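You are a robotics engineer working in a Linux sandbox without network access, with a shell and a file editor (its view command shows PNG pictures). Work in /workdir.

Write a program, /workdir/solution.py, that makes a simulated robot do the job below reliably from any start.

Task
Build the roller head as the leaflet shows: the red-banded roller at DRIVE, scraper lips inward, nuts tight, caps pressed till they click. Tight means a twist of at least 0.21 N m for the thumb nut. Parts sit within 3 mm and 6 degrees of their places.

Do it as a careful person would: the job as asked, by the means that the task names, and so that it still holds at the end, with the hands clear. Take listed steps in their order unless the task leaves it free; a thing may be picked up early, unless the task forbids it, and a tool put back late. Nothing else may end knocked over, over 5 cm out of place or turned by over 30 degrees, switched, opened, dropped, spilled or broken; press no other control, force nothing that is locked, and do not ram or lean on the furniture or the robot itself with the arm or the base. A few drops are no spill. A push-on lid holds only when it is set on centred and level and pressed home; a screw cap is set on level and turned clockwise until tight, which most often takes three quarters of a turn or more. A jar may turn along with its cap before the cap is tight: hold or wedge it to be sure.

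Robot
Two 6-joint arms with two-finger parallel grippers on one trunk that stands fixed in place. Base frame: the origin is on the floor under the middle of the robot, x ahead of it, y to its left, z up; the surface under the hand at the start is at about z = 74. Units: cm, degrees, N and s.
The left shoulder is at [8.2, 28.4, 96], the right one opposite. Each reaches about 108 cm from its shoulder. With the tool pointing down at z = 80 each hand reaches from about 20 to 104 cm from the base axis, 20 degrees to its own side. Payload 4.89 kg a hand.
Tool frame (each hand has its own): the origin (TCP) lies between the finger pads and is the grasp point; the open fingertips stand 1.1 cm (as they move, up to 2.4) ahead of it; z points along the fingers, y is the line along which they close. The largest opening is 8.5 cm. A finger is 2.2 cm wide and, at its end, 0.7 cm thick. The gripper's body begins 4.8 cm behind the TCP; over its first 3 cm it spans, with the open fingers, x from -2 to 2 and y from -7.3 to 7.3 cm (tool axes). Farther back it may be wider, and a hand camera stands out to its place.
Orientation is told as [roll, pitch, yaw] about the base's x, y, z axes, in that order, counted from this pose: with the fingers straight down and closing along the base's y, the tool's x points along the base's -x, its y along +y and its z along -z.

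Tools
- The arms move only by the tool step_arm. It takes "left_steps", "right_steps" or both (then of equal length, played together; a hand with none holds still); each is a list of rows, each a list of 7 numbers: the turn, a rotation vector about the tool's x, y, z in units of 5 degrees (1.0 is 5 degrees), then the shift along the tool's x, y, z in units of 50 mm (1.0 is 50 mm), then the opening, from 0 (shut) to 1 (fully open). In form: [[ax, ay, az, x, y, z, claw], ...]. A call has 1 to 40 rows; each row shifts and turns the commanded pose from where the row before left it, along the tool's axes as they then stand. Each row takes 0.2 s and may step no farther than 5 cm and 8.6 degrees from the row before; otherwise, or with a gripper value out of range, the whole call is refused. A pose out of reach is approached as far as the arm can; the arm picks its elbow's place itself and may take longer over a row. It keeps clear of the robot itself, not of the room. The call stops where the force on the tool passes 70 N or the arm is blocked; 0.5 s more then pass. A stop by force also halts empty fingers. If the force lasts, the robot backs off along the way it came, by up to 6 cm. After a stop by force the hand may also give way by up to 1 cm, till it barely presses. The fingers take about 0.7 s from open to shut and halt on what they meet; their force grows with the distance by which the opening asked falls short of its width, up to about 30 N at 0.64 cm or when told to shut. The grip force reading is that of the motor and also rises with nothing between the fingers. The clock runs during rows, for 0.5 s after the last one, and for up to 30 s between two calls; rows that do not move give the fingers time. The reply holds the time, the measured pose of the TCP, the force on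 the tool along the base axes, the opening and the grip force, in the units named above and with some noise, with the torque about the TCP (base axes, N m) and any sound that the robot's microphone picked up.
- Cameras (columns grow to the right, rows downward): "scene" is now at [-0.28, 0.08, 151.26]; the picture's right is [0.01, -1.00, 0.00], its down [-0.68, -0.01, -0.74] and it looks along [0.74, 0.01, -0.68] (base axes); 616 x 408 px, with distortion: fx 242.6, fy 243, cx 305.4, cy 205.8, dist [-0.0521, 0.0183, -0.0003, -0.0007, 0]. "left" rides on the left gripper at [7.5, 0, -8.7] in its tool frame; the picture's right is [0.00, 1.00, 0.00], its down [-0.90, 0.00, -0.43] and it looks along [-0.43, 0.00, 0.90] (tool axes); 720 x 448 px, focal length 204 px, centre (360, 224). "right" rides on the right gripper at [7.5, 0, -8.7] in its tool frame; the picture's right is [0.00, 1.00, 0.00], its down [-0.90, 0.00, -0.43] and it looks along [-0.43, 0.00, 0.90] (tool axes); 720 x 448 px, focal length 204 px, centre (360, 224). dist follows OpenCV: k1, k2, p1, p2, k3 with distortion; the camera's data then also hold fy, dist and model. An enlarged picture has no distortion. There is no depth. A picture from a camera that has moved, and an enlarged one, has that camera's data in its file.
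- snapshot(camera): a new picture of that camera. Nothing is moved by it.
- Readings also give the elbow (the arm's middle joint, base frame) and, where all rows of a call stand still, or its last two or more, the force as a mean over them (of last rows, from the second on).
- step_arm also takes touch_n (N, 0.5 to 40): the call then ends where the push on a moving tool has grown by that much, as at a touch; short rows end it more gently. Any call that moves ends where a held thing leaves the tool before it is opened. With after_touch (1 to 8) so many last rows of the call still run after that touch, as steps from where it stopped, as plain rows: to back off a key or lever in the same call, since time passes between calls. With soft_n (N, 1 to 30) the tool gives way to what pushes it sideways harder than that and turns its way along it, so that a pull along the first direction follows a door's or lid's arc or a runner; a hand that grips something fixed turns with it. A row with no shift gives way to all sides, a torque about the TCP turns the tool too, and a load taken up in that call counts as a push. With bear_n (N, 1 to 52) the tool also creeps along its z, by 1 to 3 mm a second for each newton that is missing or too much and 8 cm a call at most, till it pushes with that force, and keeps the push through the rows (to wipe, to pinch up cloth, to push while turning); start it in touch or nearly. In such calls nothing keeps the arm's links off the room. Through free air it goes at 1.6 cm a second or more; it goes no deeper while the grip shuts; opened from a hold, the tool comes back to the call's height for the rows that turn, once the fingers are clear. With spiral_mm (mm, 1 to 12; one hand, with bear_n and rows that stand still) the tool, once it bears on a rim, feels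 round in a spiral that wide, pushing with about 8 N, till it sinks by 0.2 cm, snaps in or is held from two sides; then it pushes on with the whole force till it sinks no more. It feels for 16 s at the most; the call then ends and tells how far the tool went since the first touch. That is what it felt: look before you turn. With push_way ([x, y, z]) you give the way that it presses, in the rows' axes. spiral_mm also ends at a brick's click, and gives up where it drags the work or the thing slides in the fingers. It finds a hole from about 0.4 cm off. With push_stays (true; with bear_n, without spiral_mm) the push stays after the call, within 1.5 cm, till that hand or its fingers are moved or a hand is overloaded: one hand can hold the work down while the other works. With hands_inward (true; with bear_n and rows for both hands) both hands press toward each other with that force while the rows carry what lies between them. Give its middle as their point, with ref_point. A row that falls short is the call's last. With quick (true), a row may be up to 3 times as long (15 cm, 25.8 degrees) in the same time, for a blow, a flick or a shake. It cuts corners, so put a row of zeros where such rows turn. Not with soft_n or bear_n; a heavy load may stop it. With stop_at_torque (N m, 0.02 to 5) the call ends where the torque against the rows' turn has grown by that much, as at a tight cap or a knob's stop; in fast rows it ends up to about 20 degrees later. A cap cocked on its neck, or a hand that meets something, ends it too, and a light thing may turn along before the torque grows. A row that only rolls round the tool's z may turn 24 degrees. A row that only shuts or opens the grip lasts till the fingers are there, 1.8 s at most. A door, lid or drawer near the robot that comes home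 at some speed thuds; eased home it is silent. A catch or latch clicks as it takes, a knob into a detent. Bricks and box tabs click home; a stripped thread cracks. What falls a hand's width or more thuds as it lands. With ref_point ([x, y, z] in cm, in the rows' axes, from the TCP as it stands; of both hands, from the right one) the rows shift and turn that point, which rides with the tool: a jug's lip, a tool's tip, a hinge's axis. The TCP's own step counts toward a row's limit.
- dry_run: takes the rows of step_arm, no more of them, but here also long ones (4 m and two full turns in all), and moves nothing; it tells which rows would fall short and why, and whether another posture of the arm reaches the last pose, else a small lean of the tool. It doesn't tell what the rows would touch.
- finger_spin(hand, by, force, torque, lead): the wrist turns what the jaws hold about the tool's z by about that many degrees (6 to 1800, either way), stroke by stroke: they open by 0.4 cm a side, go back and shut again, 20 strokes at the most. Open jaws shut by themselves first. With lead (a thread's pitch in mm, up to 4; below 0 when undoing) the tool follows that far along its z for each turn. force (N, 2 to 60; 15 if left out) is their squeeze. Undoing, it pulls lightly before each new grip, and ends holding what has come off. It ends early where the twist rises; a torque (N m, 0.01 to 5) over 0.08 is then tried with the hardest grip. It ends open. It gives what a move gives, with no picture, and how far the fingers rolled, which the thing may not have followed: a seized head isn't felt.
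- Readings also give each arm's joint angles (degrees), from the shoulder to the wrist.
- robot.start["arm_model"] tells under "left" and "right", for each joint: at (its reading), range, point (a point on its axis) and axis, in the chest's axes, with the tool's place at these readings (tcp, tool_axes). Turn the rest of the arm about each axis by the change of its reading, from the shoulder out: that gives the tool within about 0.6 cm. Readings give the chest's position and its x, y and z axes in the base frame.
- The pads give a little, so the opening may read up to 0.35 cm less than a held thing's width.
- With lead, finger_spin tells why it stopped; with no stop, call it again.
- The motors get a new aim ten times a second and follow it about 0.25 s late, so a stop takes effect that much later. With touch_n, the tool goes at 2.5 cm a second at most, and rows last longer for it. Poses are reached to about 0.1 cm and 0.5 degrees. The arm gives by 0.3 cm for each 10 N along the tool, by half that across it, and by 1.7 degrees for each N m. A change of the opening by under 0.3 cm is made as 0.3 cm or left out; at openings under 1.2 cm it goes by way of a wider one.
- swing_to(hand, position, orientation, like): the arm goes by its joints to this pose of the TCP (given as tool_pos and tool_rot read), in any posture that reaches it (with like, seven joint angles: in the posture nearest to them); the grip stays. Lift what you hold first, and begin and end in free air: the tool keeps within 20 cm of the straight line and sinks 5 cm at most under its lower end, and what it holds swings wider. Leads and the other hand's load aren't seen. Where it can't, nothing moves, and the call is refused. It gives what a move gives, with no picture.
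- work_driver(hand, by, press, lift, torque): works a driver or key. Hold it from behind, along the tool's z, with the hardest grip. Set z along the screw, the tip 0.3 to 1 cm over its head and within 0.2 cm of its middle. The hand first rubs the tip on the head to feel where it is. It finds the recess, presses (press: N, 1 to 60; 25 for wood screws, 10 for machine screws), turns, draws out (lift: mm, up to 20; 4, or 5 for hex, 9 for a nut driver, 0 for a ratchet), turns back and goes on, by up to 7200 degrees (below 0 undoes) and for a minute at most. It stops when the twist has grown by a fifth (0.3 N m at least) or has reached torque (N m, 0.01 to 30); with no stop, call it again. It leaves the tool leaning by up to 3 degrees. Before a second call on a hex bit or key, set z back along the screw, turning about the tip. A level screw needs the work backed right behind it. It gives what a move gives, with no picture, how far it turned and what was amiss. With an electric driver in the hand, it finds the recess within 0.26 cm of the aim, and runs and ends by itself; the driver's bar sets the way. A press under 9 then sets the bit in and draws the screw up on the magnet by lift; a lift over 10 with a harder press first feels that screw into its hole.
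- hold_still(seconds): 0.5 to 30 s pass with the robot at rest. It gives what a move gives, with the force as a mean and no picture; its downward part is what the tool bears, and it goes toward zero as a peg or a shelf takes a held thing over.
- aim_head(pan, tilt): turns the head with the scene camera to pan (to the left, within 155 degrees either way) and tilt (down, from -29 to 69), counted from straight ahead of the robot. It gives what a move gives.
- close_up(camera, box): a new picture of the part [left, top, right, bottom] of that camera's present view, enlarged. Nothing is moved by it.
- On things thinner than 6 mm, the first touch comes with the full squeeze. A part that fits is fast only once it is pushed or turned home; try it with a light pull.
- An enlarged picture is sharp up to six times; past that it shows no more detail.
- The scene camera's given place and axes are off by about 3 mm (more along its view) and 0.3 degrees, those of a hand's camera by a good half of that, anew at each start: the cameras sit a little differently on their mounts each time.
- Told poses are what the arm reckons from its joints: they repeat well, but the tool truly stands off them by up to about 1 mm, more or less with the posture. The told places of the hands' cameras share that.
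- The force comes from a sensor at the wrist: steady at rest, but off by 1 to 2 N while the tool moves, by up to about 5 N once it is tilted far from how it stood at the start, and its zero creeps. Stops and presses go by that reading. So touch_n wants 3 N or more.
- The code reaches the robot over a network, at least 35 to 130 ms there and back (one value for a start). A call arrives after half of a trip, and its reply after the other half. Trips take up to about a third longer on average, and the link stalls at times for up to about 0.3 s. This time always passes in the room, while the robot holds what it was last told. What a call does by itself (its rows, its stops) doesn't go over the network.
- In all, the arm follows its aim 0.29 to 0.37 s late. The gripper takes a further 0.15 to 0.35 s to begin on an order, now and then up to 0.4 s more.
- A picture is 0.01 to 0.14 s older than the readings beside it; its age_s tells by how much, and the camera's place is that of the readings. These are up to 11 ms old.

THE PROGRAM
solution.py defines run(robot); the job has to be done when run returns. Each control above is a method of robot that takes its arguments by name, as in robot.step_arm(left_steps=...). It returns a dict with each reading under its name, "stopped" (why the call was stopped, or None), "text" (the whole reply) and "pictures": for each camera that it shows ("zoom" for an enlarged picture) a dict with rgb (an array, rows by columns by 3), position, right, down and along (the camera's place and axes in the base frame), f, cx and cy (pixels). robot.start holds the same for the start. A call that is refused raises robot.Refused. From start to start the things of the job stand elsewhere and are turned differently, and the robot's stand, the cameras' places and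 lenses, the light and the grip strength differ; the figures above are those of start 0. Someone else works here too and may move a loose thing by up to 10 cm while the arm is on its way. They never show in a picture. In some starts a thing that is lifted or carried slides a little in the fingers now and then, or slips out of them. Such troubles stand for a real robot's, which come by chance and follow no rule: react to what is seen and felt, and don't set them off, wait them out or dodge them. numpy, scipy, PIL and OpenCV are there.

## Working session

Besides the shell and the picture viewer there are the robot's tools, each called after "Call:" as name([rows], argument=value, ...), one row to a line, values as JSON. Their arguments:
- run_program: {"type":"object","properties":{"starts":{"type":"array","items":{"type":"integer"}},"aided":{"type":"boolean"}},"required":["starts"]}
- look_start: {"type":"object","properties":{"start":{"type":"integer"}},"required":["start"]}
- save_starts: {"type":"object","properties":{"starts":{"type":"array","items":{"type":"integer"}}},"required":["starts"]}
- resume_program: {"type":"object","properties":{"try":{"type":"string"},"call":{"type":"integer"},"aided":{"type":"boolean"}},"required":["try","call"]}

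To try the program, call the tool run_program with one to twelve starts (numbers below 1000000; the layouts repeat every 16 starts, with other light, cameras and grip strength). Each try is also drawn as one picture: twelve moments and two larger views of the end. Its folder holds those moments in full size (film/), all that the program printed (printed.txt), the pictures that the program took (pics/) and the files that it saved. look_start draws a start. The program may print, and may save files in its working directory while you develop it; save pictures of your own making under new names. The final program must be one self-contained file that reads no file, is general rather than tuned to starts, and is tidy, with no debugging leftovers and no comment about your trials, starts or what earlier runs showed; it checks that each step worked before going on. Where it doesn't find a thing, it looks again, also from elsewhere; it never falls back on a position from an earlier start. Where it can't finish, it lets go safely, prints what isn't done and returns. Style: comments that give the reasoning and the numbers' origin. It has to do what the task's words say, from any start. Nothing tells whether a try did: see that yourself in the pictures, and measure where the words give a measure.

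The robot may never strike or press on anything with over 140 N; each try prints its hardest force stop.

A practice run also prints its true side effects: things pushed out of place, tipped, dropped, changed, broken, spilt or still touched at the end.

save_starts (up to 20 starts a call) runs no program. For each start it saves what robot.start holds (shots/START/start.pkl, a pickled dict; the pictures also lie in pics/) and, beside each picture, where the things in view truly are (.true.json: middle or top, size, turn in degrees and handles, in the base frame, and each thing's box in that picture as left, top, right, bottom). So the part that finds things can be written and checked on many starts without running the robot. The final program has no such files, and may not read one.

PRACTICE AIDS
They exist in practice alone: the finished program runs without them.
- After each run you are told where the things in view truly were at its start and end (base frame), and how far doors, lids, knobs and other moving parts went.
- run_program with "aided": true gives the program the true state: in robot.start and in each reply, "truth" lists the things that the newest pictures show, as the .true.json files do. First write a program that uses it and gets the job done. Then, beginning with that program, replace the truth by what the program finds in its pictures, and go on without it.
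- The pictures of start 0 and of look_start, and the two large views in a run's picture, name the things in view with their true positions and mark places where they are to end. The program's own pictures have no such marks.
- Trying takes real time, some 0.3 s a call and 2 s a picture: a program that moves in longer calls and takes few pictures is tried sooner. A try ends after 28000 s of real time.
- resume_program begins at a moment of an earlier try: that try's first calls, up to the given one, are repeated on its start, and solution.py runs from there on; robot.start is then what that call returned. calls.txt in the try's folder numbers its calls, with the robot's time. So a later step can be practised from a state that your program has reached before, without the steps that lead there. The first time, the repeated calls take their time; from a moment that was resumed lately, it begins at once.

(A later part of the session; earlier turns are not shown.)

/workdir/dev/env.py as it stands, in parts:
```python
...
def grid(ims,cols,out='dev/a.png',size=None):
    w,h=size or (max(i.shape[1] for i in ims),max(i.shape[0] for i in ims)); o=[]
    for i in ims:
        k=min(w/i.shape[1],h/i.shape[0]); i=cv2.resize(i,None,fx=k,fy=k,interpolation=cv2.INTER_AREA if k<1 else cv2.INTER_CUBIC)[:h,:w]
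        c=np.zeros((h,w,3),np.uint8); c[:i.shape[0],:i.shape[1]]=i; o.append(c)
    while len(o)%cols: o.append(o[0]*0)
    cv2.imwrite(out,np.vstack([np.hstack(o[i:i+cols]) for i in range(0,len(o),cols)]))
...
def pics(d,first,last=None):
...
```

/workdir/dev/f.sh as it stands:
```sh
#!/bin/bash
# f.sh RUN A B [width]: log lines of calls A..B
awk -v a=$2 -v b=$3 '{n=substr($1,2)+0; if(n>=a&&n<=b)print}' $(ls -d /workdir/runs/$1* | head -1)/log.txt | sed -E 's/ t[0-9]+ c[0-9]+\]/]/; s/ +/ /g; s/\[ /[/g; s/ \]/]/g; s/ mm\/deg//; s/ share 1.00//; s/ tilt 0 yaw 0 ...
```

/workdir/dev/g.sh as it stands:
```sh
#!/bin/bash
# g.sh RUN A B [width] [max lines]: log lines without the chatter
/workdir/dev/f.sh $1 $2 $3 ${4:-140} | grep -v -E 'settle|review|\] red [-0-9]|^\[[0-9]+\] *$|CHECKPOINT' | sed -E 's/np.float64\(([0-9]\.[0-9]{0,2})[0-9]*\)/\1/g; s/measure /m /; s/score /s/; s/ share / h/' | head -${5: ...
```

```bash
cd /workdir; cat src/l_plan.py
```

```text
# ---------------------------------------------------------------------------
# Choosing a grasp that works at both ends of a move
# ---------------------------------------------------------------------------

SPARE = 0.55  # how far each finger stands off a part before it shuts and after it opens


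class Hold:
    """The tool's pose in a part's axes, with the width that it grips.

    The fingers come and go along the tool's z, and are clear of the part standoff cm back.
    """

    def __init__(self, kind, pose, width, cost=0.0):
        self.pose, self.width, self.cost = pose, width, cost
        self.opening = round(width + 2 * SPARE, 1)
        body = apply(inverse(pose), kind.skin)
        nearest = body[abs(body[:, 0]) < PAD + 1.5, 2].min()
        self.standoff = np.clip(fingertip(width) - nearest + 1.5, 3.5, 9.0)

    def resembles(self, other):
        return self.width == other.width and self.pose[:3, 2] @ other.pose[:3, 2] > 0.97


def holds_on(kind, width, band, spots, facings=(np.eye(4),), cost=0.0, beside=(0,)):
    """Holds on two sides of a part, width apart, that it offers in a band of heights.

    The closing line runs near one of the spots, and the tool leans about it, which is how
    an arm gains reach.  beside tells where the pads are touched, left and right of a spot.
    """
    holds, tip, height = [], fingertip(width), band[1] - band[0]
    lines = np.array([[(x, y, z) for z in np.linspace(*band, 41)] for x in beside for y in (width / 2, -width / 2)])
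    aside, depth = np.array(list(itertools.product(
        (0, 0.4, -0.4, 0.75, -0.75), (*np.arange(-0.3, 0.75, 0.1), 1.0, 1.4, 2.0)))).T
    slides = np.array([shift(x, 0, z - tip) for x, z in zip(aside, depth)])
    tips = np.array([(x, y, tip, 0) for x in (-PAD, PAD) for y in (-width / 2, width / 2)])
    shut, spread = hand_balls(round(width + 0.4, 1)), hand_balls(round(width + 2 * SPARE, 1))
    coming = np.concatenate([spread - [0, 0, back, 0] for back in (1.5, 3, 5, 7)])
    either_end = kind.same[:, 2, 2].min() < 0
    for spot, facing, lean in itertools.product(spots, facings, range(-90, 91, 10) if either_end else range(-180, 180, 10)):
        upright, base = shift(*spot[:2], 0) @ turn(Z, bearing(facing[:3, 0])), shift(spot) @ facing @ turn(Y, lean) @ DOWN
        x, _, z = np.moveaxis(apply(inverse(base) @ upright, lines) - slides[:, None, None, :3, 3], -1, 0)
        # A line of contact that runs along the tips' edge has to lie well behind it, or it rolls out.
        edge = tip - 0.03 - 0.3 * ramp(abs(np.sin(np.radians(lean))), 0.6, 1) * (kind is not PLATE)
        # How much of the shortest line of contact is on the pads; more than their width is no gain.
        covered = ((abs(x) < PAD - 0.1) & (z < edge) & (z > tip - 3.6)).mean(2).min(1) * height / min(height, 2 * PAD)
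        costs = cost + 8 * np.maximum(0.85 - covered, 0) ** 2 + 0.6 * abs(aside) + 0.3 * np.maximum(0.7 - depth, 0)
        # A dearer hold is worth keeping only if its tips stay farther from some floor.
        poses, shallowest = base @ slides, np.full(3, np.inf)
        reaches = (carried(inverse(upright) @ poses, tips)[..., :3] * np.sign((inverse(upright) @ base)[:3, 2].round(3))).max(1)
        for index in np.argsort(costs):
            if covered[index] > 0.27 and (reaches[index] < shallowest - 0.07).any():
                balls = carried(poses[index, None], np.concatenate([shut, coming]))[0]
                if (kind.shape.distance(balls[:, :3]) - balls[:, 3] > np.where(balls[:, 3] > 0, 0.4, 0.1)).all():
                    holds.append(Hold(kind, poses[index], width, costs[index]))
                    shallowest = np.minimum(shallowest, reaches[index])
    return holds


@functools.lru_cache(maxsize=None)
def holds_of(kind):
    """All holds of a kind, but for those that its symmetry gives."""
    if kind in ROLLERS:
        return (holds_on(kind, 1.2, (10.6, SQUARE_FOOT), [11.6 * Z])
                + holds_on(kind, 5.0, (1.7, 10.5), [z * Z for z in (6.5, 8.0, 9.3)], cost=1.0))
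    if kind is SCRAPER:
        return (holds_on(kind, 2.0, (0, 9.6), [z * Z for z in (6.0, 8.2)], spins(360, 180))
                + holds_on(kind, 3.76, (0, 9.6), [(0.88, 0, 8.6)], [turn(Z, 90), turn(Z, -90)], 3.0))
    if kind is PLATE:  # a skew grip bites on two opposite edges; it serves only to gain reach
        spots = [(x, 0, 0.5) for x in (0, 2.6, -2.6, 7.3, -7.3)]
        return [hold for skew in (0, 8, -8, 12, -12, 15, -15) for hold in holds_on(
            kind, 5.4, (0, 1.0), spots, [turn(X, skew)], abs(skew) / 2, (-0.3, 0.3))]
    if kind is GEAR:  # best with each pad on two teeth, so that it cannot rock
        return (holds_on(kind, 5.75, (0, 1.0), [0.5 * Z], [turn(Z, TOOTH / 2) @ spin for spin in spins(90, TOOTH)],
                         beside=(-0.55, 0.55))
                + holds_on(kind, 5.8, (0, 1.0), [0.5 * Z], spins(90, TOOTH), 3.0))
    if kind is SPROCKET:  # by its hub, or by its teeth when the hub is underneath
        return (holds_on(kind, 2.4, (0.4, 1.35), [0.9 * Z], spins(90, 15))
                + holds_on(kind, 4.35, (0, 0.4), [0.2 * Z], spins(90, 30), 6.0))
    if kind is BUSH:
        return holds_on(kind, 2.6, (1.0, 1.8), [1.4 * Z])
    if kind is NUT:
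        return holds_on(kind, 2.8, (0.5, 1.5), [1.0 * Z])
    return holds_on(kind, 1.8, (0, 1.2), [0.6 * Z])


def crowding(gaps):
    """What it costs to pass so near some things (the first axis); infinite at a touch."""
    return np.where(gaps > 0.07, (0.25 / (np.maximum(gaps, 0) + 0.15)) ** 2, np.inf).sum(0)


class Berth:
    """One end of a move: an arm at a part's pose, which the part leaves or joins from rise cm above.

    There is a row for each hold, and a column for each of the part's symmetries and each height
    from which it may be let drop if the fingers lack room.  twists are turns about the upright
    that must stay possible there.  strain is what the posture costs.
    The neighbours take far longer to reckon with: bounds counts in only the fingertips,
    and best() the whole hand and arm.
    """

    STEEPEST = 62  # the tool's lean from upright at which the wrist nears the table

    def __init__(self, arm, thing, holds, pose, rise, drops=(0,), twists=(), grace=0.0):
        kind, self.without, self.grace = thing.kind, [thing], grace
        self.arm, self.holds, self.pose, self.rise = arm, holds, pose, rise
        self.drops = np.repeat(drops, len(kind.same))
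        self.twists = [turn_about(pose[:3, 3], Z, twist) for twist in twists]
        self.tools = np.tile(pose @ kind.same, (len(drops), 1, 1)) @ np.array([hold.pose for hold in holds])[:, None]
        self.tools[..., 2, 3] += self.drops
        self.strain = np.full(self.tools.shape[:2], np.inf)
        lean = np.degrees(np.arccos(np.clip(-self.tools[..., 2, 2], -1, 1)))
        index = np.nonzero(lean < self.STEEPEST)
        tools, backs = self.tools[index], np.array([hold.standoff for hold in holds])[index[0]]
        joints = arm.linkage.joints([tools, self.backed(tools, backs), self.lifted(tools, rise - self.drops[index[1]]),
                                     *(twist @ tools for twist in self.twists)])
        # Near a limit there would be no room left to correct the aim.
        limits = 3 * (ramp(joints[..., 2], 42, 14) ** 2 + 2 * ramp(joints[..., 2], 17, 14) + ramp(abs(joints[..., 5]), 140, 171) ** 2
                      + ramp(abs(joints[..., 4] - 90), 45, 68) ** 2).max(0)
        # Weight beside the grip pries a part round between the pads.
        lever = np.linalg.norm((self.backed(tools, -1.5)[:, :3, 3] - apply(pose, kind.middle))[:, :2], axis=1)
        costs = limits + (lean[index] / 30) ** 2 + (lever / 3) ** 2 + abs(joints[0, :, 5]) / 600
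        costs += 25 * ramp(lever, 3.5, 5) * (kind in ROLLERS)  # too heavy to be held out by its shaft
        costs += (self.drops[index[1]] > 0) * (3 + self.drops[index[1]])
        self.strain[index] = np.where(arm.linkage.usable(joints).all(0), costs, np.inf)

    @staticmethod
    def backed(tools, backs):
        tools = tools.copy()
        tools[..., :3, 3] -= np.asarray(backs)[..., None] * tools[..., :3, 2]
        return tools

    @staticmethod
    def lifted(tools, rises):
        tools = tools.copy()
        tools[..., 2, 3] += rises
        return tools

    def bounds(self):
        bounds, widths = self.strain.copy(), np.array([round(hold.width, 1) for hold in self.holds])
        for width in np.unique(widths):
            index = np.isfinite(bounds) & (widths == width)[:, None]
            tips = hand_balls(width)[hand_balls(width)[:, 2] == fingertip(width)]
            if index.any():
                bounds[index] += crowding(self.arm.bench.gaps(carried(self.tools[index], tips), self.without) + self.grace)
        return bounds

    def best(self, index, limit=np.inf):
        """The least cost under limit with which a hold can be used here, and the column for it."""
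        hold, best, order = self.holds[index], (np.inf, None), np.argsort(self.bounds[index])
        for some in (order[:2], order[2:7], order[7:]):
            some = some[self.bounds[index, some] < min(limit, best[0])]
            if not len(some):
                break
            tools = self.tools[index, some]
            path = [self.backed(tools, back) for back in np.linspace(0, hold.standoff, 4)]
            path += [self.lifted(tools, share * (self.rise - self.drops[some])) for share in (0, 0.5, 1)]
            path += [twist @ tools for twist in self.twists]
            openings = np.repeat([hold.opening] * 4 + [round(hold.width, 1)] * 3 + [hold.opening] * len(self.twists), len(some))
            gaps = self.arm.gaps(np.concatenate(path), openings, without=self.without)
            costs = self.strain[index, some] + crowding(gaps.reshape(len(gaps), len(path), -1).min(1) + self.grace)
            if costs.min() < best[0]:
                best = costs.min(), some[costs.argmin()]
        return best


class Move:
    """The cheapest hold with which one arm takes a part from one berth to another."""

    def __init__(self, start, end, extra=0.0, seat=None):
        self.start, self.end, self.seat = start, end, seat
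        self.arm, self.thing = start.arm, start.without[0]
        # A hold like one that has failed is dearer, so that the next attempt is a different one.
        self.costs = extra + np.array([hold.cost + 2 * sum(map(hold.resembles, self.thing.failed)) for hold in start.holds])
        self.least = (self.costs + start.strain.min(1) + end.strain.min(1)).min()
        self.cost, self.hold, self.pick = np.inf, None, None

    def solve(self, limit=np.inf):
        if self.least >= limit:
            return self.cost
        starts = self.start.bounds.min(1)
        bounds = self.costs + starts + self.end.bounds.min(1)
        for index in np.argsort(bounds):
            limit = min(limit, self.cost - 0.1)
            if bounds[index] >= limit:
                break
            there, _ = self.end.best(index, limit - self.costs[index] - starts[index])
            here, column = self.start.best(index, limit - self.costs[index] - there) if there < limit else (np.inf, None)
            if self.costs[index] + there + here < self.cost:
                self.cost, self.hold = self.costs[index] + there + here, self.start.holds[index]
                self.pick = self.start.tools[index, column]
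        return self.cost


def cheapest(moves, limit=np.inf):
    best = None
    for move in sorted(moves, key=lambda move: move.least):
        if move.solve(limit) < limit:
            best, limit = move, move.cost
    return best


class Planner:
    """Finds the next move that brings a part to its seat, or nearer to being put there."""

    LIFT = 3.0  # frees a part from the mats' rings and pegs
    DETOUR = 6.0  # the cost of setting a part down on the way and taking it anew

    def __init__(self, bench, arms):
        self.bench, self.arms = bench, arms

    def berths(self, thing, pose, rise=LIFT, drops=(0,), twists=()):
        return [Berth(arm, thing, holds_of(thing.kind), pose, rise, drops, twists) for arm in self.arms]

    def lift(self, thing):
        """How far a part has to go up to be free, which is more if a shaft or stud passes through it."""
        bench, rise = self.bench, self.LIFT
        tips = [apply(bench.frame.pose, [x, 0, STUD_TOP]) for x in (POST, -POST)]
        tips += [apply(roller.pose, roller.kind.hull[:, 2].max() * Z) for roller in bench.all(*ROLLERS)
                 if roller.built]
        for tip in tips:
            if thing.gaps(points_as_balls(tip - np.arange(0, 12, 0.3)[:, None] * Z)[None])[0] < 0:
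                rise = max(rise, tip[2] - thing.hull()[:, 2].min() + Seat.HOVER)
        return rise

    def free_places(self, thing, rest):
        """Poses on level ground well clear of all else: near each arm, and between them."""
        bench, kind = self.bench, thing.kind
        pose = rest @ shift(-kind.middle)
        hull = apply(pose, kind.hull)
        ends, poses = np.array([hull.min(0) - 1, hull.max(0) + 1]), []
        verge = 2 if kind is PLATE else 5  # what can roll or topple stays farther from the table's edge
        for spot in itertools.product(np.arange(62, 96, 2.5), np.arange(-50, 51, 2.5), [0]):
            floors = [bench.floor(BUSH, end) for end in ends + spot]  # a bush rests on no rails
            if floors[0] == floors[1] and min(map(bench.inside, ends + spot)) > verge:
                poses.append(shift(spot + (floors[0] - hull[:, 2].min()) * Z) @ pose)
        # From 3 cm over the footprint nothing is nearer than the floor, if the place is free.
        footprint = np.unique(np.round(apply(pose, kind.skin)[:, :2]), axis=0)
        balls = np.array([[*pose[:2, 3], pose[2, 3] + 3, 0] for pose in np.array(poses) @ inverse(pose) @ shift(hull[:, 2].min() * Z)])
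        poses = np.array(poses)[bench.gaps(balls[:, None] + np.pad(footprint, ((0, 0), (0, 2))), [thing]).min(0) > 2.6]
        left, right = (np.linalg.norm(poses[:, :3, 3] - arm.linkage.base, axis=1) for arm in self.arms)
        measures = (np.maximum(left, right), left + 0.5 * right, right + 0.5 * left, left, right) if len(poses) else ()
        return poses[sorted({far.argmin() for far in measures})]

    def landing(self, arm, places, seat=None, drops=None):
        """Among (pose, cost) pairs, the best pose for the load as it is held, and its drop onto it."""
        thing, best = arm.load, (np.inf, None, None)
        terms = (seat.rise, seat.drops, seat.twists) if seat else (self.LIFT, drops or self.drops(thing.kind), ())
        for pose, extra in places:
            berth = Berth(arm, thing, [arm.hold], pose, *terms, grace=0.15)
            cost, column = berth.best(0, best[0] - extra)
            if cost + extra < best[0]:
                drop = berth.drops[column]
                best = cost + extra, shift(-drop * Z) @ berth.tools[0, column] @ arm.grasp, drop
        if best[1] is None:
            raise Trouble(f"the {thing.kind.name} sits badly in the fingers")
        return best[1:]

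    @staticmethod
    def hover(arm, pose):
        """The tool's pose that holds the load so, or within 3 degrees of it at the end of the reach."""
        across = np.cross(pose[:3, 3] - arm.linkage.base, Z)
        tools = np.array([turn_about(pose[:3, 3], across, lean) @ pose @ inverse(arm.grasp) for lean in range(4)])
        return tools[arm.reaches(tools).argmax()]

    @staticmethod
    def drops(kind):
        """From how high a part may be let go onto level ground."""
        return 0, 1.0 if kind is PLATE else 0.4

    def refuges(self, arm):
        """Where a load can be got rid of: whence it came, upright or lying elsewhere, or just anyhow."""
        thing = arm.load
        rests = [(spin @ rest, cost) for spin in spins(360, 45)
                 for rest, cost in ((np.eye(4), 2 + self.wobble(thing.kind)), (turn(Y, 90) @ turn(Z, 90), 6))]
        rests += [(placed(spin @ DOWN @ arm.grasp, 0), 30) for spin in spins(360, 90)]
        return [(arm.origin, 0)] + [(pose, cost) for rest, cost in rests for pose in self.free_places(thing, rest)]

    @staticmethod
    def wobble(kind):
        """The cost of standing a part up; a roller would balance on a foot 1 cm wide."""
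        return 6.0 * (kind in ROLLERS)

    def pressings(self, thing, point, opening, rise):
        """(cost, arm, tool pose) for each way to put the lowest edge of the fingertips on a point."""
        ways = []
        for arm, lean, aside in itertools.product(self.arms, range(0, 61, 5), range(-150, 181, 30)):
            facing = turn(Z, bearing(point - arm.linkage.base) + aside) @ turn(Y, -lean) @ DOWN
            tool = shift(point) @ facing @ shift(-PAD * (lean > 0), 0, -fingertip(opening))
            way = np.array([shift(height * Z) @ tool for height in (0, rise)])
            if arm.reaches(way).all():
                cost = lean / 10 + abs(aside) / 90 + 1.5 * arm.parked
                ways.append((cost + crowding(arm.gaps(way, opening, [thing]).min(1)), arm, tool))
        return sorted((way for way in ways if way[0] < np.inf), key=lambda way: way[0])

    def dragging(self, thing):
        """An arm, a tool pose on top of a part, and a pull that takes the part into the open."""
        bench, skin = self.bench, points_as_balls(apply(thing.pose, thing.kind.skin))
        skin = skin[skin[:, 2] > skin[:, 2].min() + 0.3]  # the rest is as near to its floor wherever it goes
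        lengthwise = max(thing.pose[:3, :3].T * np.ptp(thing.kind.hull, axis=0)[:, None], key=lambda axis: np.hypot(*axis[:2]))
        ways, shares = apply(turn(Z, bearing(lengthwise)), 5 * circle(12)), np.linspace(0, 1, 6)
        paths = [np.array([shift(share * way) for share in shares]) for way in ways]
        others = [thing, *(mat for mat in bench.all(*MATS) if bench.lies_on(mat, thing.middle))]
        rooms = np.array([bench.gaps(carried(path, skin), others)[1:].min(0, initial=AMPLE) for path in paths])
        homeward = -ways @ unit(thing.middle * [1, 1, 0]) / 5
        merits = rooms.mean(1) + rooms[:, -1] / 2 + 0.5 * homeward
        merits[rooms.min(1) < min(0.0, rooms[0, 0] - 0.1)] = -np.inf
        merits[[bench.inside(thing.middle + way) < thing.kind.radius + 2 for way in ways]] = -np.inf
        best = (-np.inf, None)
        for spot in thing.middle + np.r_[[0 * Z], 0.5 * thing.kind.radius * circle(6)]:
            column = spot + np.arange(thing.kind.radius, -thing.kind.radius, -0.05)[:, None] * Z
            inside = thing.gaps(points_as_balls(column)[:, None]) < 0
            if not inside.any():
                continue
            for cost, arm, tool in self.pressings(thing, column[inside.argmax()], 0.0, 1.5)[:4]:
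                for merit, way, path in zip(merits, ways, paths):
                    merit -= 0.1 * cost + 0.3 * np.linalg.norm(spot - thing.middle)
                    if (merit > best[0] and arm.reaches(path @ tool).all()
                            and arm.gaps(path @ tool, 0.0, [thing]).min() > 0.07):
                        best = merit, (arm, tool, way)
        if best[1] is None:
            raise Trouble(f"no way to get at the {thing.kind.name}")
        return best[1]

    def stroke(self, nut, seat):
        """The arm and hold that turn a nut farthest at a time, and the bearings that they pass."""
        bearings, best = np.arange(360, -360, -8), (-np.inf, None)
        for arm, hold in itertools.product(self.arms, holds_of(NUT)):
            lean = angle_between(hold.pose[:3, 2], -Z)
            merit = -3 * lean - 100 * hold.cost - 20 * arm.parked
            if lean > 45 or merit + 240 < best[0]:
                continue
            tools = shift(seat.pose()[:3, 3]) @ np.array(spins(-360, -8)) @ hold.pose
            high = shift(seat.depth * Z) @ tools
            joints = arm.linkage.joints([tools, high, Berth.backed(high, hold.standoff)])
            free = (arm.linkage.usable(joints) & (joints[..., 2] > 22)).all(0)
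            if free.any():
                free[free] = arm.gaps(tools[free], hold.opening, [nut]).min(0) > 0.25
            for is_free, run in itertools.groupby(zip(np.tile(free, 2), bearings), key=lambda pair: pair[0]):
                run = [angle for _, angle in run][:31]
                if is_free and len(run) > 4 and merit + run[0] - run[-1] > best[0]:
                    best = merit + run[0] - run[-1], (arm, hold, np.array(run))
        if best[1] is None:
            raise Trouble("no room to turn the nut")
        return best[1]

    def clearing(self, thing):
        """The move that lays a stray part on the table, the same side up."""
        starts, drops = self.berths(thing, thing.pose, self.lift(thing)), self.drops(thing.kind)
        rest = min(thing.kind.rests, key=lambda rest: angle_between(rest[2, :3], thing.pose[2, :3]))
        return cheapest([Move(*pair) for spin in spins(360, 45) for pose in self.free_places(thing, spin @ rest)
                         for pair in zip(starts, self.berths(thing, pose, drops=drops))])

    def unblocking(self, things):
        """A move that takes away a loose neighbour of parts that cannot be gripped."""
        skin = points_as_balls(np.concatenate([apply(thing.pose, thing.kind.skin) for thing in things]))
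        gaps = {other: other.gaps(skin[None])[0] for other in self.bench.things
                if other.loose and other not in things}
        moves = (self.clearing(other) for other in sorted(gaps, key=gaps.get) if gaps[other] < 2.5)
        return next(filter(None, moves), None)

    def next_move(self, things, seats):
        # Parts near the frame go first: they get harder to reach as it is built up.
        apart = [np.linalg.norm(thing.middle - self.bench.frame.middle) / 5 for thing in things]
        starts = {thing: self.berths(thing, thing.pose, self.lift(thing)) for thing in things}
        ends = {(thing, seat): self.berths(thing, seat.pose(), seat.rise, seat.drops, seat.twists) for thing in things for seat in seats}
        extra = dict(zip(things, np.minimum(apart - min(apart), 4)))
        best = cheapest([Move(*pair, extra[thing], seat) for thing, seat in ends for pair in zip(starts[thing], ends[thing, seat])])
        limit = (best.cost if best else 80) - self.DETOUR
        for thing in things if limit > 4 else ():
            detour, cost = self.detour(thing, starts[thing], [end for seat in seats for end in ends[thing, seat]], limit - extra[thing])
            if detour:
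                best, limit = detour, cost + extra[thing]
        return best

    def detour(self, thing, starts, ends, limit):
        """The first leg of the cheapest way by a free place, and the cost of the whole way."""
        kind, best, ways = thing.kind, None, []
        rests = spins({PLATE: 180, SCRAPER: 360}.get(kind, 30), 30)
        if thing.tilt > 45:  # it may have to be laid down once more, pointing another way
            # A wheel that is let go on its rim at under 77 degrees falls over, hub up.
            side = turn(Y, 68 if kind in (GEAR, SPROCKET) else 90) @ turn(Z, 90)
            rests += [spin @ side for spin in spins(360, 45)]
        for rest in rests:
            upright = rest[2, 2] > 0.5
            wobbly = upright * self.wobble(kind)
            for pose in self.free_places(thing, rest):
                stops = self.berths(thing, pose, drops=self.drops(kind))
                legs = [[Move(*pair, wobbly) for pair in zip(starts, stops)],
                        [Move(*pair) for pair in zip(itertools.cycle(self.berths(thing, pose)), ends)]]
                # A stop that leads to no seat may still bring the part nearer to upright.
                blind = 30 + 10 * (not upright) if thing.tilt > (45 if upright else 135) else np.inf
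                ways.append((min(move.least for move in legs[0]) + min(blind, *(move.least for move in legs[1])), blind, legs))
        for least, blind, legs in sorted(ways, key=lambda way: way[0]):
            first = least < limit - 1 and cheapest(legs[0], limit)
            if first:
                second = cheapest(legs[1], limit - first.cost)
                cost = first.cost + (second.cost if second else blind)
                if cost < limit:
                    best, limit = first, cost
        return best, limit
```

```bash
cd /workdir; cat src/k_eyes.py src/g_bench.py
```

```text
class Eyes:
    """Decides where to look, and keeps the bench true to what the cameras show."""

    # Corners of all that can lie within the arms' reach, low at the front and tall at the back.
    SPAN = [(x, y, z) for x, z in ((54, TABLE), (114, TABLE + 19)) for y in (-68, 68)]

    def __init__(self, link, bench, arms):
        self.bench, self.arms, self.head = bench, arms, Head(link)
        self.calibrated, self.lost = False, set()

    def make_way(self, arm=None):
        """Only one arm is ever over the table, so the two cannot meet."""
        for other in self.arms:
            if other is not arm:
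                other.park()

    def survey(self):
        """Looks over the whole table from the head."""
        self.make_way()
        bench, finder = self.bench, Finder(self.head.look(self.SPAN), self.bench)
        if bench.outline is None:
            bench.outline = finder.table_outline()
            finder.search_mats()
        if bench.all(FRAME):
            finder.review_frame()
        for kind in (LEAFLET, FRAME):
            finder.search(kind)
        finder.update()

    def calibrate(self):
        """Finds how each hand camera sits on its mount, from four sides of the frame."""
        bench, frame = self.bench, self.bench.frame
        from_head, views = frame.pose, []
        for arm in self.arms:
            self.make_way(arm)
            out = unit((frame.middle - arm.linkage.base) * [1, 1, 0])
            rows, misses, reference = [], [], frame.pose
            for roll, tilt in ((-150, 0), (-50, 15), (50, 0), (150, 15)):
                facing = turn(Z, bearing(out)) @ turn(Y, -tilt) @ turn(Z, roll) @ DOWN
                pose = arm.raised(placed(facing, frame.pose[:3, 3] - 8 * out), 24)
                if pose is None:
                    continue
                arm.travel(pose)
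                views.append(arm.look(frame.hull()))
                fit = self.measure(frame, views[-1:], 0.3 if len(views) > 1 else 1.0, stiffness(1, 2))
                if fit.score < 0.4:
                    raise Trouble("the frame is not where the head saw it")
                bench.move_frame(fit.pose)
                # A camera that truly sits off by some change shows the frame off by its opposite.
                axes, lever = views[-1].pose[:3, :3], np.radians(fit.pose[:3, 3] - views[-1].eye)
                effect = np.block([[axes, np.cross(axes.T, lever).T], [0 * axes, axes]])
                rows.append(np.c_[-effect, np.eye(6)])
                misses.append(difference(fit.pose, reference))
            # The mounts are good to 0.15 cm (more along the view) and 0.2 degrees, and the frame stands on the table.
            belief = np.diag(1 / np.r_[0.15, 0.15, 0.35, [0.2] * 3, 3, 3, 0.08, 0.05, 0.05, 3] ** 2)
            level = placed(turn(Z, bearing(reference[:3, 0])), [*reference[:2, 3], bench.height])
            pull, noise = belief @ np.r_[np.zeros(6), difference(level, reference)], stiffness(0.015, 0.05)
            change = np.linalg.solve(belief + sum(row.T @ noise @ row for row in rows),
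                                     pull + sum(row.T @ noise @ miss for row, miss in zip(rows, misses)))
            LOG("lens", change, "residual", np.abs([miss - row @ change for row, miss in zip(rows, misses)]).max(0))
            arm.lens = arm.lens @ nudged(np.eye(4), change[:6])
            bench.move_frame(nudged(reference, change[6:]))
        frame.inspected = self.calibrated = True
        # What the head got wrong about the frame, it got wrong about everything.
        error = shift((frame.pose - from_head)[:3, 3] * [1, 1, 0])
        self.head.error = error @ self.head.error
        for thing in bench.things:
            if not thing.inspected:
                thing.pose = error @ thing.pose
        self.read_labels(views)

    def follow_frame(self, attempt):
        """Measures the frame anew from near, after it has been pushed."""
        bench = self.bench
        arm = self.approach(apply(bench.frame.pose, 4 * circle(8) + (STUD_TOP + 3) * Z), bench.standing, attempt)
        fit = self.measure(bench.assembly(), [arm.look(bench.frame.hull(), 2)], 1.0,
                           stiffness([1, 1, 0.03], [0.05, 0.05, 2]), bench.standing)
        if fit.score < 0.4:
            raise Trouble("the frame is not where the head saw it")
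        bench.move_frame(fit.pose)
        bench.frame.inspected = True

    def read_labels(self, views):
        """Turns the frame's x toward DRIVE, the one word on its base that is printed in red."""
        frame, redness = self.bench.frame, {}
        patch = np.array([(x, y, 0) for x in np.arange(-1.6, 1.6, 0.05) for y in np.arange(-0.7, 0.7, 0.05)])
        for end, side in itertools.product((1, -1), repeat=2):
            points = apply(frame.pose, patch + [end * AXLE, side * 3.3, BASE_TOP])
            tones = [np.log(sample(view.rgb, view.project(points)) + 6.0) @ [1, -1, 0]
                     for view in views if view.shows(points).all()]
            redness[end, side] = np.median([np.quantile(tone, 0.95) - np.median(tone) for tone in tones] or 0)
        LOG("labels", redness)
        if max(redness, key=redness.get)[0] < 0:
            frame.pose = frame.pose @ turn(Z, 180)

    def viewpoints(self, points, without=()):
        """(arm, pose) pairs from which a hand camera sees these points, the handiest first."""
        middle, found = points.mean(0), []
        distance = 11 + points[:, 2].max() - middle[2]
        blockers = [thing for thing in self.bench.things if thing not in without and thing.kind not in FIXTURES
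                    and np.linalg.norm(thing.middle - middle) < 18]
        angles = np.array(list(itertools.product((0, 15, 30, 45), (0, 90, -90, 155, -155), (0, 5))))
        for arm in self.arms:
            out = shift(middle) @ turn(Z, bearing(middle - arm.linkage.base))
            poses = np.array([out @ turn(Y, -tilt) @ turn(Z, roll) @ DOWN @ shift(0, 0, -distance - more)
                              for tilt, roll, more in angles])
            costs = abs(angles) @ [1 / 25, 1 / 150, 1 / 5] + 1.5 * arm.parked
            usable = arm.reaches(poses)
            for pose, cost, room in zip(poses[usable], costs[usable], arm.gaps(poses[usable], FULL_OPENING).min(0) if usable.any() else ()):
                eye, hidden = (pose @ arm.lens)[:3, 3], np.zeros(len(points), bool)
                for thing in blockers:
                    back = inverse(thing.pose)
                    hidden |= thing.kind.shape.hides(apply(back, points), apply(back, eye))
                if room > 1.5:
                    found.append((cost + 8 * hidden.mean(), arm, pose))
        return [(arm, pose) for _, arm, pose in sorted(found, key=lambda entry: entry[0])]

    def peephole(self, arm, hover, points):
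        """A pose near hover from which the camera sees these points past the fingers and their load."""
        offsets = np.array([Z * 0, *(far * way + Z for far in (2.5, 5, 7.5) for way in circle(8))])
        poses, merits = np.array([shift(offset) @ hover for offset in offsets]), []
        for pose, offset in zip(poses, offsets):
            view = arm.view(pose)
            view.blockers.append((arm.load.kind.shape, pose @ arm.grasp))
            merits.append(view.shows(points, 30).mean() - 0.03 * np.linalg.norm(offset))
        usable = arm.reaches(poses) & (arm.room(poses) > 1.0)
        return poses[np.where(usable, merits, -1).argmax()]

    def glance(self, arm, point):
        """Checks and looks for loose parts round a point, from where the hand is."""
        Finder(arm.look(point[None], 11), self.bench, point).update()

    def measure(self, thing, views, slack, belief, without=()):
        """Fits one thing in close-ups, leaving out what others hide."""
        others = [(other.kind.shape, other.pose) for other in self.bench.things
                  if other not in (thing, *without) and other.kind not in FIXTURES
                  and np.linalg.norm(other.middle - thing.middle) < other.kind.radius + thing.kind.radius + 8]
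        views = [View(view.rgb, view.pose, view.focal, view.centre, view.blockers + others) for view in views]
        # A wide pull can draw a thing that has not moved onto the wrong edges, so a narrow one competes.
        fit = max((Fit(thing.kind.shape, thing.pose, views, pull, belief) for pull in (0.05, slack)),
                  key=lambda fit: fit.score)
        LOG(f"    measure {thing.kind.name} score {fit.score:.2f} share {fit.share:.2f} mm/deg", difference(fit.pose, thing.pose) * [10, 10, 10, 1, 1, 1])
        return fit

    def approach(self, points, without=(), attempt=0):
        """Brings a hand camera over some points, from another side at each attempt; gives its arm."""
        chosen = []
        for arm, pose in self.viewpoints(points, without):
            if all(gap(pose, other)[1] > 60 for _, other in chosen):
                chosen.append((arm, pose))
        if not chosen:
            raise Trouble("a place cannot be looked at from near")
        arm, pose = chosen[attempt % len(chosen)]
        self.make_way(arm)
        arm.spread(FULL_OPENING)
        arm.travel(pose)
        return arm

    def inspect(self, points, without=(), attempt=0):
        self.glance(self.approach(points, without, attempt), points.mean(0))

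    def confirm(self, thing, attempt):
        """Looks at a part from near, and strikes it off if it does not show."""
        thing.inspected = False
        try:
            self.inspect(apply(thing.pose, thing.kind.core), [thing], attempt)
        finally:
            if not thing.inspected:
                self.bench.strike(thing)

    def hunt(self, kind):
        """Searches with the hand cameras: behind all that is tall, on and round the frame, then everywhere."""
        bench, eye = self.bench, (self.head.error @ self.head.told)[:3, 3]
        tops = [thing.middle for thing in bench.things
                if thing.kind not in FIXTURES and np.ptp(thing.hull()[:, 2]) > 4]
        places = [eye + (top - eye) * (eye[2] - bench.height) / (eye[2] - top[2]) for top in tops]
        for frame in bench.all(FRAME):
            nooks = [(x, y, BASE_TOP) for y in (-4, 4) for x in (-7, 0, 7)]
            places += list(apply(frame.pose, nooks + [(-12, 0, 0), (12, 0, 0), (0, 0, STUD_TOP)]))
        places += [np.array([x, y, bench.height]) for x in (68, 85, 102) for y in range(-50, 51, 20)]
        visited = []
        for place in places:
            if len(bench.all(kind)) == kind.count:
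                return
            if bench.inside(place) > 0 and all(np.linalg.norm(place - other) > 4 for other in visited):
                visited.append(place)
                with contextlib.suppress(Trouble):
                    self.inspect(place + 1.5 * circle(8) + Z)
        self.lost.add(kind)

    def find(self, kind):
        """The unused things of a kind.  One that is missing may lie in the way, so it is sought first."""
        known = self.bench.all(kind)
        if len(known) < kind.count and (kind not in self.lost or all(thing.built for thing in known)):
            self.survey()
            self.hunt(kind)
        unused = [thing for thing in self.bench.all(kind) if not thing.built]
        if not unused:
            raise Missing(f"no {kind.name} is to be seen")
        return unused

# ---------------------------------------------------------------------------
# What stands where
# ---------------------------------------------------------------------------

TABLE = 74.0  # the task's figure; the hand cameras refine it
AMPLE = 4.0  # gaps wider than this are not told apart
SURE = 0.6  # shadows and reflections never bear out this share of a part's edges


class Trouble(Exception):
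    """Something did not work; it may be tried again."""

    weight = 1  # how much of a step's patience it uses up


class Dropped(Trouble):
    """A part has slipped out of the fingers."""


class Missing(Trouble):
    """A thing was looked for everywhere in vain."""

    weight = 7


class Thing:
    def __init__(self, kind, pose, inspected=False, score=1.0):
        self.kind, self.pose, self.score = kind, pose, score
        self.inspected = inspected  # seen from near by a hand camera since it last moved
        self.built = self.held = False
        self.failed = []  # holds that did not bring it to its seat

    @property
    def loose(self):
        return self.kind in PARTS and not self.built and not self.held

    @property
    def doubtful(self):
        return self.loose and self.score < SURE

    @property
    def margin(self):
        """The berth that it is given: its place may be off, and what is tall topples at a touch."""
        if self.built or self.kind is FRAME:
            return 0.0
        tall = self.loose and np.ptp(self.hull()[:, 2]) > 8
        return (0.1 if self.inspected or self.kind in FIXTURES else 0.5) + 0.6 * tall

    @property
    def middle(self):
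        return apply(self.pose, self.kind.middle)

    @property
    def tilt(self):
        return angle_between(self.pose[:3, 2], Z)

    def hull(self):
        return apply(self.pose, self.kind.hull)

    def gaps(self, balls):
        """For each row of balls, the least distance to this thing."""
        hull = self.hull()
        near = np.ones(balls.shape[:-1], bool)
        for axis, (low, high) in enumerate(zip(hull.min(0), hull.max(0))):
            near &= abs(balls[..., axis] - (low + high) / 2) - balls[..., 3] < (high - low) / 2 + AMPLE
        gaps = np.full(near.shape, AMPLE, np.float32)
        if near.any():
            close = balls[near]
            gaps[near] = self.kind.shape.distance(apply(inverse(self.pose), close[:, :3])) - close[:, 3]
        return np.minimum(gaps.min(-1), AMPLE)


class Bench:
    """The table with the frame, the parts, and the fixtures that must only be kept clear of."""

    def __init__(self):
        self.height = TABLE
        self.outline = None  # the table top's corners
        self.things = []
        self.phantoms = []  # doubtful things that a second look did not bear out

    def all(self, *kinds):
        return [thing for thing in self.things if thing.kind in kinds]

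    @property
    def frame(self):
        if not self.all(FRAME):
            raise Trouble("the frame is not to be seen")
        return self.all(FRAME)[0]

    @property
    def standing(self):
        """The frame and all that is built on it."""
        return [self.frame] + [thing for thing in self.things if thing.built]

    def assembly(self):
        """All that stands as one thing, since the parts soon hide most of the frame."""
        kind, back = copy.copy(FRAME), inverse(self.frame.pose)
        kind.shape = Group([(thing.kind.shape, back @ thing.pose) for thing in self.standing])
        return Thing(kind, self.frame.pose)

    def strays(self):
        """Loose parts that lie on the frame or lean on it."""
        base, back = FRAME.shape.solids[0], inverse(self.frame.pose)
        return [thing for thing in self.things if thing.loose and not thing.doubtful
                and base.side_distance(apply(back @ thing.pose, thing.kind.core)[:, :2]).min() < 0]

    def strike(self, thing):
        if thing in self.things:
            self.things.remove(thing)
            if thing.doubtful:
                self.phantoms.append(thing)

    def inside(self, point):
        """How far a point lies inside the table's edge."""
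        return cv2.pointPolygonTest(self.outline, (float(point[0]), float(point[1])), True)

    @staticmethod
    def lies_on(mat, point):
        return abs(apply(inverse(mat.pose), point)[:2]).max() < 12.8

    def floor(self, kind, point):
        """The height on which a thing of this kind would rest at a point."""
        for mat in self.all(*MATS) if kind not in FIXTURES else ():
            if self.lies_on(mat, point):
                return self.height + MAT_TOP + (kind is PLATE and mat.kind is PLATE_MAT)  # on its rails
        return self.height

    def ledges(self):
        """The built things on which a dropped part may come to lie, the upper first."""
        return [plate for plate in self.all(PLATE) if plate.built] + self.all(FRAME)

    def gaps(self, balls, without=()):
        """Gaps between rows of balls and the table, then each thing near them."""
        gaps = [np.minimum((balls[..., 2] - balls[..., 3]).min(-1) - self.height, AMPLE)]
        flat = balls.reshape(-1, 4)
        low, high = (flat[:, :3] - flat[:, 3:]).min(0), (flat[:, :3] + flat[:, 3:]).max(0)
        for thing in self.things:
            hull = thing.hull()
            if thing not in without and (hull.min(0) < high + AMPLE).all() and (hull.max(0) > low - AMPLE).all():
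                gaps.append(thing.gaps(balls) - thing.margin)
        return np.array(gaps)

    def move_frame(self, pose):
        """Takes a better pose for the frame; all that is built goes along."""
        change = pose @ inverse(self.frame.pose)
        for thing in self.standing:
            thing.pose = change @ thing.pose
```

```bash
cd /workdir; dev/g.sh 023_start108 877 960 200 70; ls runs/023_start108 runs/023_start108/film; cat dev/env.py | head -80
```

```text
[877] m sprocket s0.78 h0.63 [-0.11 -0.01 -0.28 -0.01 -0.13 -0.01]
[877] FORCED DROP sprocket from [82.89 5.8 100.46] frame [2.17 1.23 26.47]
[878] HEARD thud
[879] TROUBLE the sprocket slipped out of the fingers 
[888] frame frame [84.53 7.81 75.34] tilt 0 yaw -158 s0.58 colour 0.66 worth 101.6 [0.06 -0. -0.05]
[890] m frame s0.48 [0.16 0.82 -0.24 0.03 -0.01 0.44]
[903] frame frame [84.55 7.81 75.32] tilt 1 yaw -158 s0.58 colour 0.67 worth 103.3 [0.07 -0.08 -0.04]
[918] sprocket [87.06 2.24 75.11] tilt 170 yaw 101 s0.71 h0.88 colour 0.79 worth 6.3
[918] MOVE sprocket right None 14.8 lean 54
[923] m sprocket s0.86 [-0.01 -0.16 -0.22 3.21 0.53 -0.42]
[923] replan 0.8806572985048097 30.236047796090386
[928] DRAG sprocket right [87.04 2.38 78.56] [0.01 0.42 -0.91] [3.18 -3.86 0.]
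[943] DRAG sprocket right [87.03 2.37 78.6] [0.01 0.42 -0.91] [3.19 -3.85 0.]
[958] DRAG sprocket right [87.03 2.36 78.52] [0.01 0.42 -0.91] [3.2 -3.84 0.]
runs/023_start108:
calls.txt
ck
film
film.png
log.txt
pics
printed.txt
rec.pkl
solution.py

runs/023_start108/film:
00_0s.png
01_63s.png
02_152s.png
03_243s.png
04_377s.png
05_580s.png
06_897s.png
07_1106s.png
08_1364s.png
09_1689s.png
10_2347s.png
11_2658s.png
import glob,pickle,json,sys,time,os
import numpy as np
np.set_printoptions(precision=2, suppress=True, linewidth=200)
def LOG(*a): print(*a)
for _f in sorted(glob.glob('/workdir/src/*.py')): exec(compile(open(_f).read(),_f,'exec'))
def records(d):
    if not os.path.isdir(d): d=sorted(glob.glob(f'/workdir/runs/{d}')or glob.glob(f'/workdir/runs/{d}*'))[-1]
    f=open(d+'/rec.pkl','rb')
    while True:
        try: yield pickle.load(f)[:3]
        except (EOFError,pickle.UnpicklingError): return
def decoded(r): return {**r,'pictures':{k:{**p,'rgb':cv2.imdecode(p['rgb'],1)[...,::-1].copy()} for k,p in r['pictures'].items()}}
def overlay(v,things,k=1,gamma=1,col=(0,0,255)):
    im=cv2.resize(np.uint8(255*(v.rgb[...,::-1]/255)**gamma),None,fx=k,fy=k,interpolation=cv2.INTER_CUBIC)
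    for shape,pose in things:
        for p in v.outline(shape,pose,600)[1]: cv2.circle(im,tuple(np.round(((p+.5)*k-.5)*8).astype(int)),5,col,-1,cv2.LINE_AA,3)
    return im
def grid(ims,cols,out='dev/a.png',size=None):
    w,h=size or (max(i.shape[1] for i in ims),max(i.shape[0] for i in ims)); o=[]
    for i in ims:
        k=min(w/i.shape[1],h/i.shape[0]); i=cv2.resize(i,None,fx=k,fy=k,interpolation=cv2.INTER_AREA if k<1 else cv2.INTER_CUBIC)[:h,:w]
        c=np.zeros((h,w,3),np.uint8); c[:i.shape[0],:i.shape[1]]=i; o.append(c)
    while len(o)%cols: o.append(o[0]*0)
    cv2.imwrite(out,np.vstack([np.hstack(o[i:i+cols]) for i in range(0,len(o),cols)]))
def loadviews(d):
    T,S=pickle.load(open(sorted(glob.glob(f'/workdir/runs/{d}')or glob.glob(f'/workdir/runs/{d}*'))[-1]+'/views.pkl','rb'))
    for e in S:
        e['view']=View(cv2.imdecode(e['png'],1),e['pose'],e['f'],e['c'],[(finger_shape(8.5),e['tool']@SIDEWAYS)] if 'tool' in e else [])
    return T,S
KINDS={'roller head frame':FRAME,'bronze bush':BUSH,'idle roller':IDLE,'drive roller':DRIVE,'roller scraper':SCRAPER,'bearing plate':PLATE,'thumb nut':NUT,'nylon gear':GEAR,'chain sprocket':SPROCKET,'green shaft cap':GREEN_CAP,'red shaft cap':RED_CAP}
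def truepose(t):
    k=KINDS[t['name']]; R=turn(Z,t['yaw']); c=(k.hull.min(0)+k.hull.max(0))/2
    return shift(t['centre'])@R@shift(-c)
BYNAME={k.name:k for k in (*FIXTURES,FRAME,*PARTS)}
class FakeLink:
    def __init__(s,start): s.robot=s; s.start=start; s.reply=dict(start)
def loadbench(n):
    o,T,_=pickle.load(open(f'/workdir/dev/benches/{n}.pkl','rb')); b=Bench(); b.outline=o; b.things=[Thing(BYNAME[k],p,True) for k,p,_ in T]
    link=FakeLink(pickle.load(open(f'/workdir/shots/{n}/start.pkl','rb')))
    return b,[Arm(link,h,b) for h in HANDS]

def pics(d,first,last=None):
    if not os.path.isdir(d): d=sorted(glob.glob(f'/workdir/runs/{d}')or glob.glob(f'/workdir/runs/{d}*'))[-1]
    f=open(d+'/rec.pkl','rb'); out=[]
    while True:
        try: name,kw,r,n=pickle.load(f)
        except (EOFError,pickle.UnpicklingError): return out
        if (n in first if last is None else first<=n<=last):
            for k,p in r['pictures'].items():
                if k=='zoom' or name!='close_up' and last is None:
                    im=cv2.imdecode(p['rgb'],1); cv2.putText(im,f'{n} {k}',(5,22),0,.8,(0,255,255),2); out.append(im)
class _Robot:
    class Refused(Exception): pass
class _U(pickle.Unpickler):
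    def persistent_load(s, i):
        return ROBOT if i == 'robot' else BYNAME[i[5:]] if i.startswith('kind:') else globals()[i[6:]]
ROBOT=_Robot()
def loadck(run,n):
    F,ROBOT.start=_U(open(sorted(glob.glob(f'/workdir/runs/{run}/ck/{n}.pkl')or glob.glob(f'/workdir/runs/{run}*/ck/{n}.pkl'))[-1],'rb')).load()
    for t in F.bench.things: t.__dict__.setdefault('failed',[])
    return F
def setpose(F,run,n):
    f=open(sorted(glob.glob(f'/workdir/runs/{run}*'))[-1]+'/rec.pkl','rb')
    while True:
        name,kw,r,k=pickle.load(f)
        if k>n: break
        if 't' in r: F.link.reply=r
    for a in F.arms: a.aim=a.pose
def recs(d):
    d=sorted(glob.glob(f'/workdir/runs/{d}')or glob.glob(f'/workdir/runs/{d}*'))[-1]; f=open(d+'/rec.pkl','rb')
    while True:
        try: yield pickle.load(f)
        except (EOFError,pickle.UnpicklingError): return
```

```bash
cd /workdir; export OPENBLAS_NUM_THREADS=1; dev/f.sh 023_start108 918 945 | cut -c1-200 | head -50; grep -n "^92[0-9]\|^93[0-9]\|^94[0-3]" runs/023_start108/calls.txt | cut -c1-160 | head -30
python - <<'E'
exec(open('dev/env.py').read())
ims=pics('023_start108',915,945); print(len(ims)); grid(ims[:6],3,size=(520,380))
E
```

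```text
[918] sprocket [87.06 2.24 75.11] tilt 170 yaw 101 score 0.71 share 0.88 colour 0.79 worth 6.3
[918] MOVE sprocket right None 14.8 lean 54
[922] review sprocket [87.03 2.36 75.33] tilt 159 yaw 98 score 0.82 colour 0.82 worth 9.4 moved [-0.03 0.13 0.22]
[923] measure sprocket score 0.86 [-0.01 -0.16 -0.22 3.21 0.53 -0.42]
[923] replan 0.8806572985048097 30.236047796090386
[924] CHECKPOINT
[928] review sprocket [87.04 2.41 75.4] tilt 153 yaw 97 score 0.91 colour 0.88 worth 11.1 moved [0.01 0.03 0.08]
[928] DRAG sprocket right [87.04 2.38 78.56] [0.01 0.42 -0.91] [3.18 -3.86 0.]
[931] settle [-0.22 0.31 0.32 -0. -0.09 0.43]
[932] settle [-0.22 0.31 0.42 -0. -0.09 -0.07]
[937] CHECKPOINT
[940] review sprocket [87.03 2.41 75.45] tilt 153 yaw 97 score 0.93 colour 0.88 worth 11.5 moved [-3.13 3.87 0.06]
[941] CHECKPOINT
[943] review sprocket [87.03 2.4 75.44] tilt 153 yaw 97 score 0.85 colour 0.88 worth 10.4 moved [0. -0.01 -0.01]
[943] DRAG sprocket right [87.03 2.37 78.6] [0.01 0.42 -0.91] [3.19 -3.85 0.]
920:920 1599.3 s step_arm
921:921 1604.9 s step_arm
922:922 1605.0 s close_up
923:923 1605.1 s close_up
924:924 1606.1 s step_arm
925:925 1614.9 s step_arm
926:926 1624.1 s step_arm
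927:927 1625.2 s step_arm
928:928 1625.3 s close_up
929:929 1630.2 s step_arm
930:930 1632.6 s step_arm
931:931 1634.1 s step_arm
932:932 1635.7 s step_arm
933:933 1638.9 s step_arm
934:934 1639.9 s step_arm
935:935 1644.0 s step_arm
936:936 1645.4 s step_arm
937:937 1646.3 s step_arm
938:938 1656.4 s step_arm
939:939 1659.8 s step_arm
940:940 1659.9 s close_up
941:941 1661.1 s step_arm
942:942 1675.5 s step_arm
943:943 1675.5 s close_up
7
```

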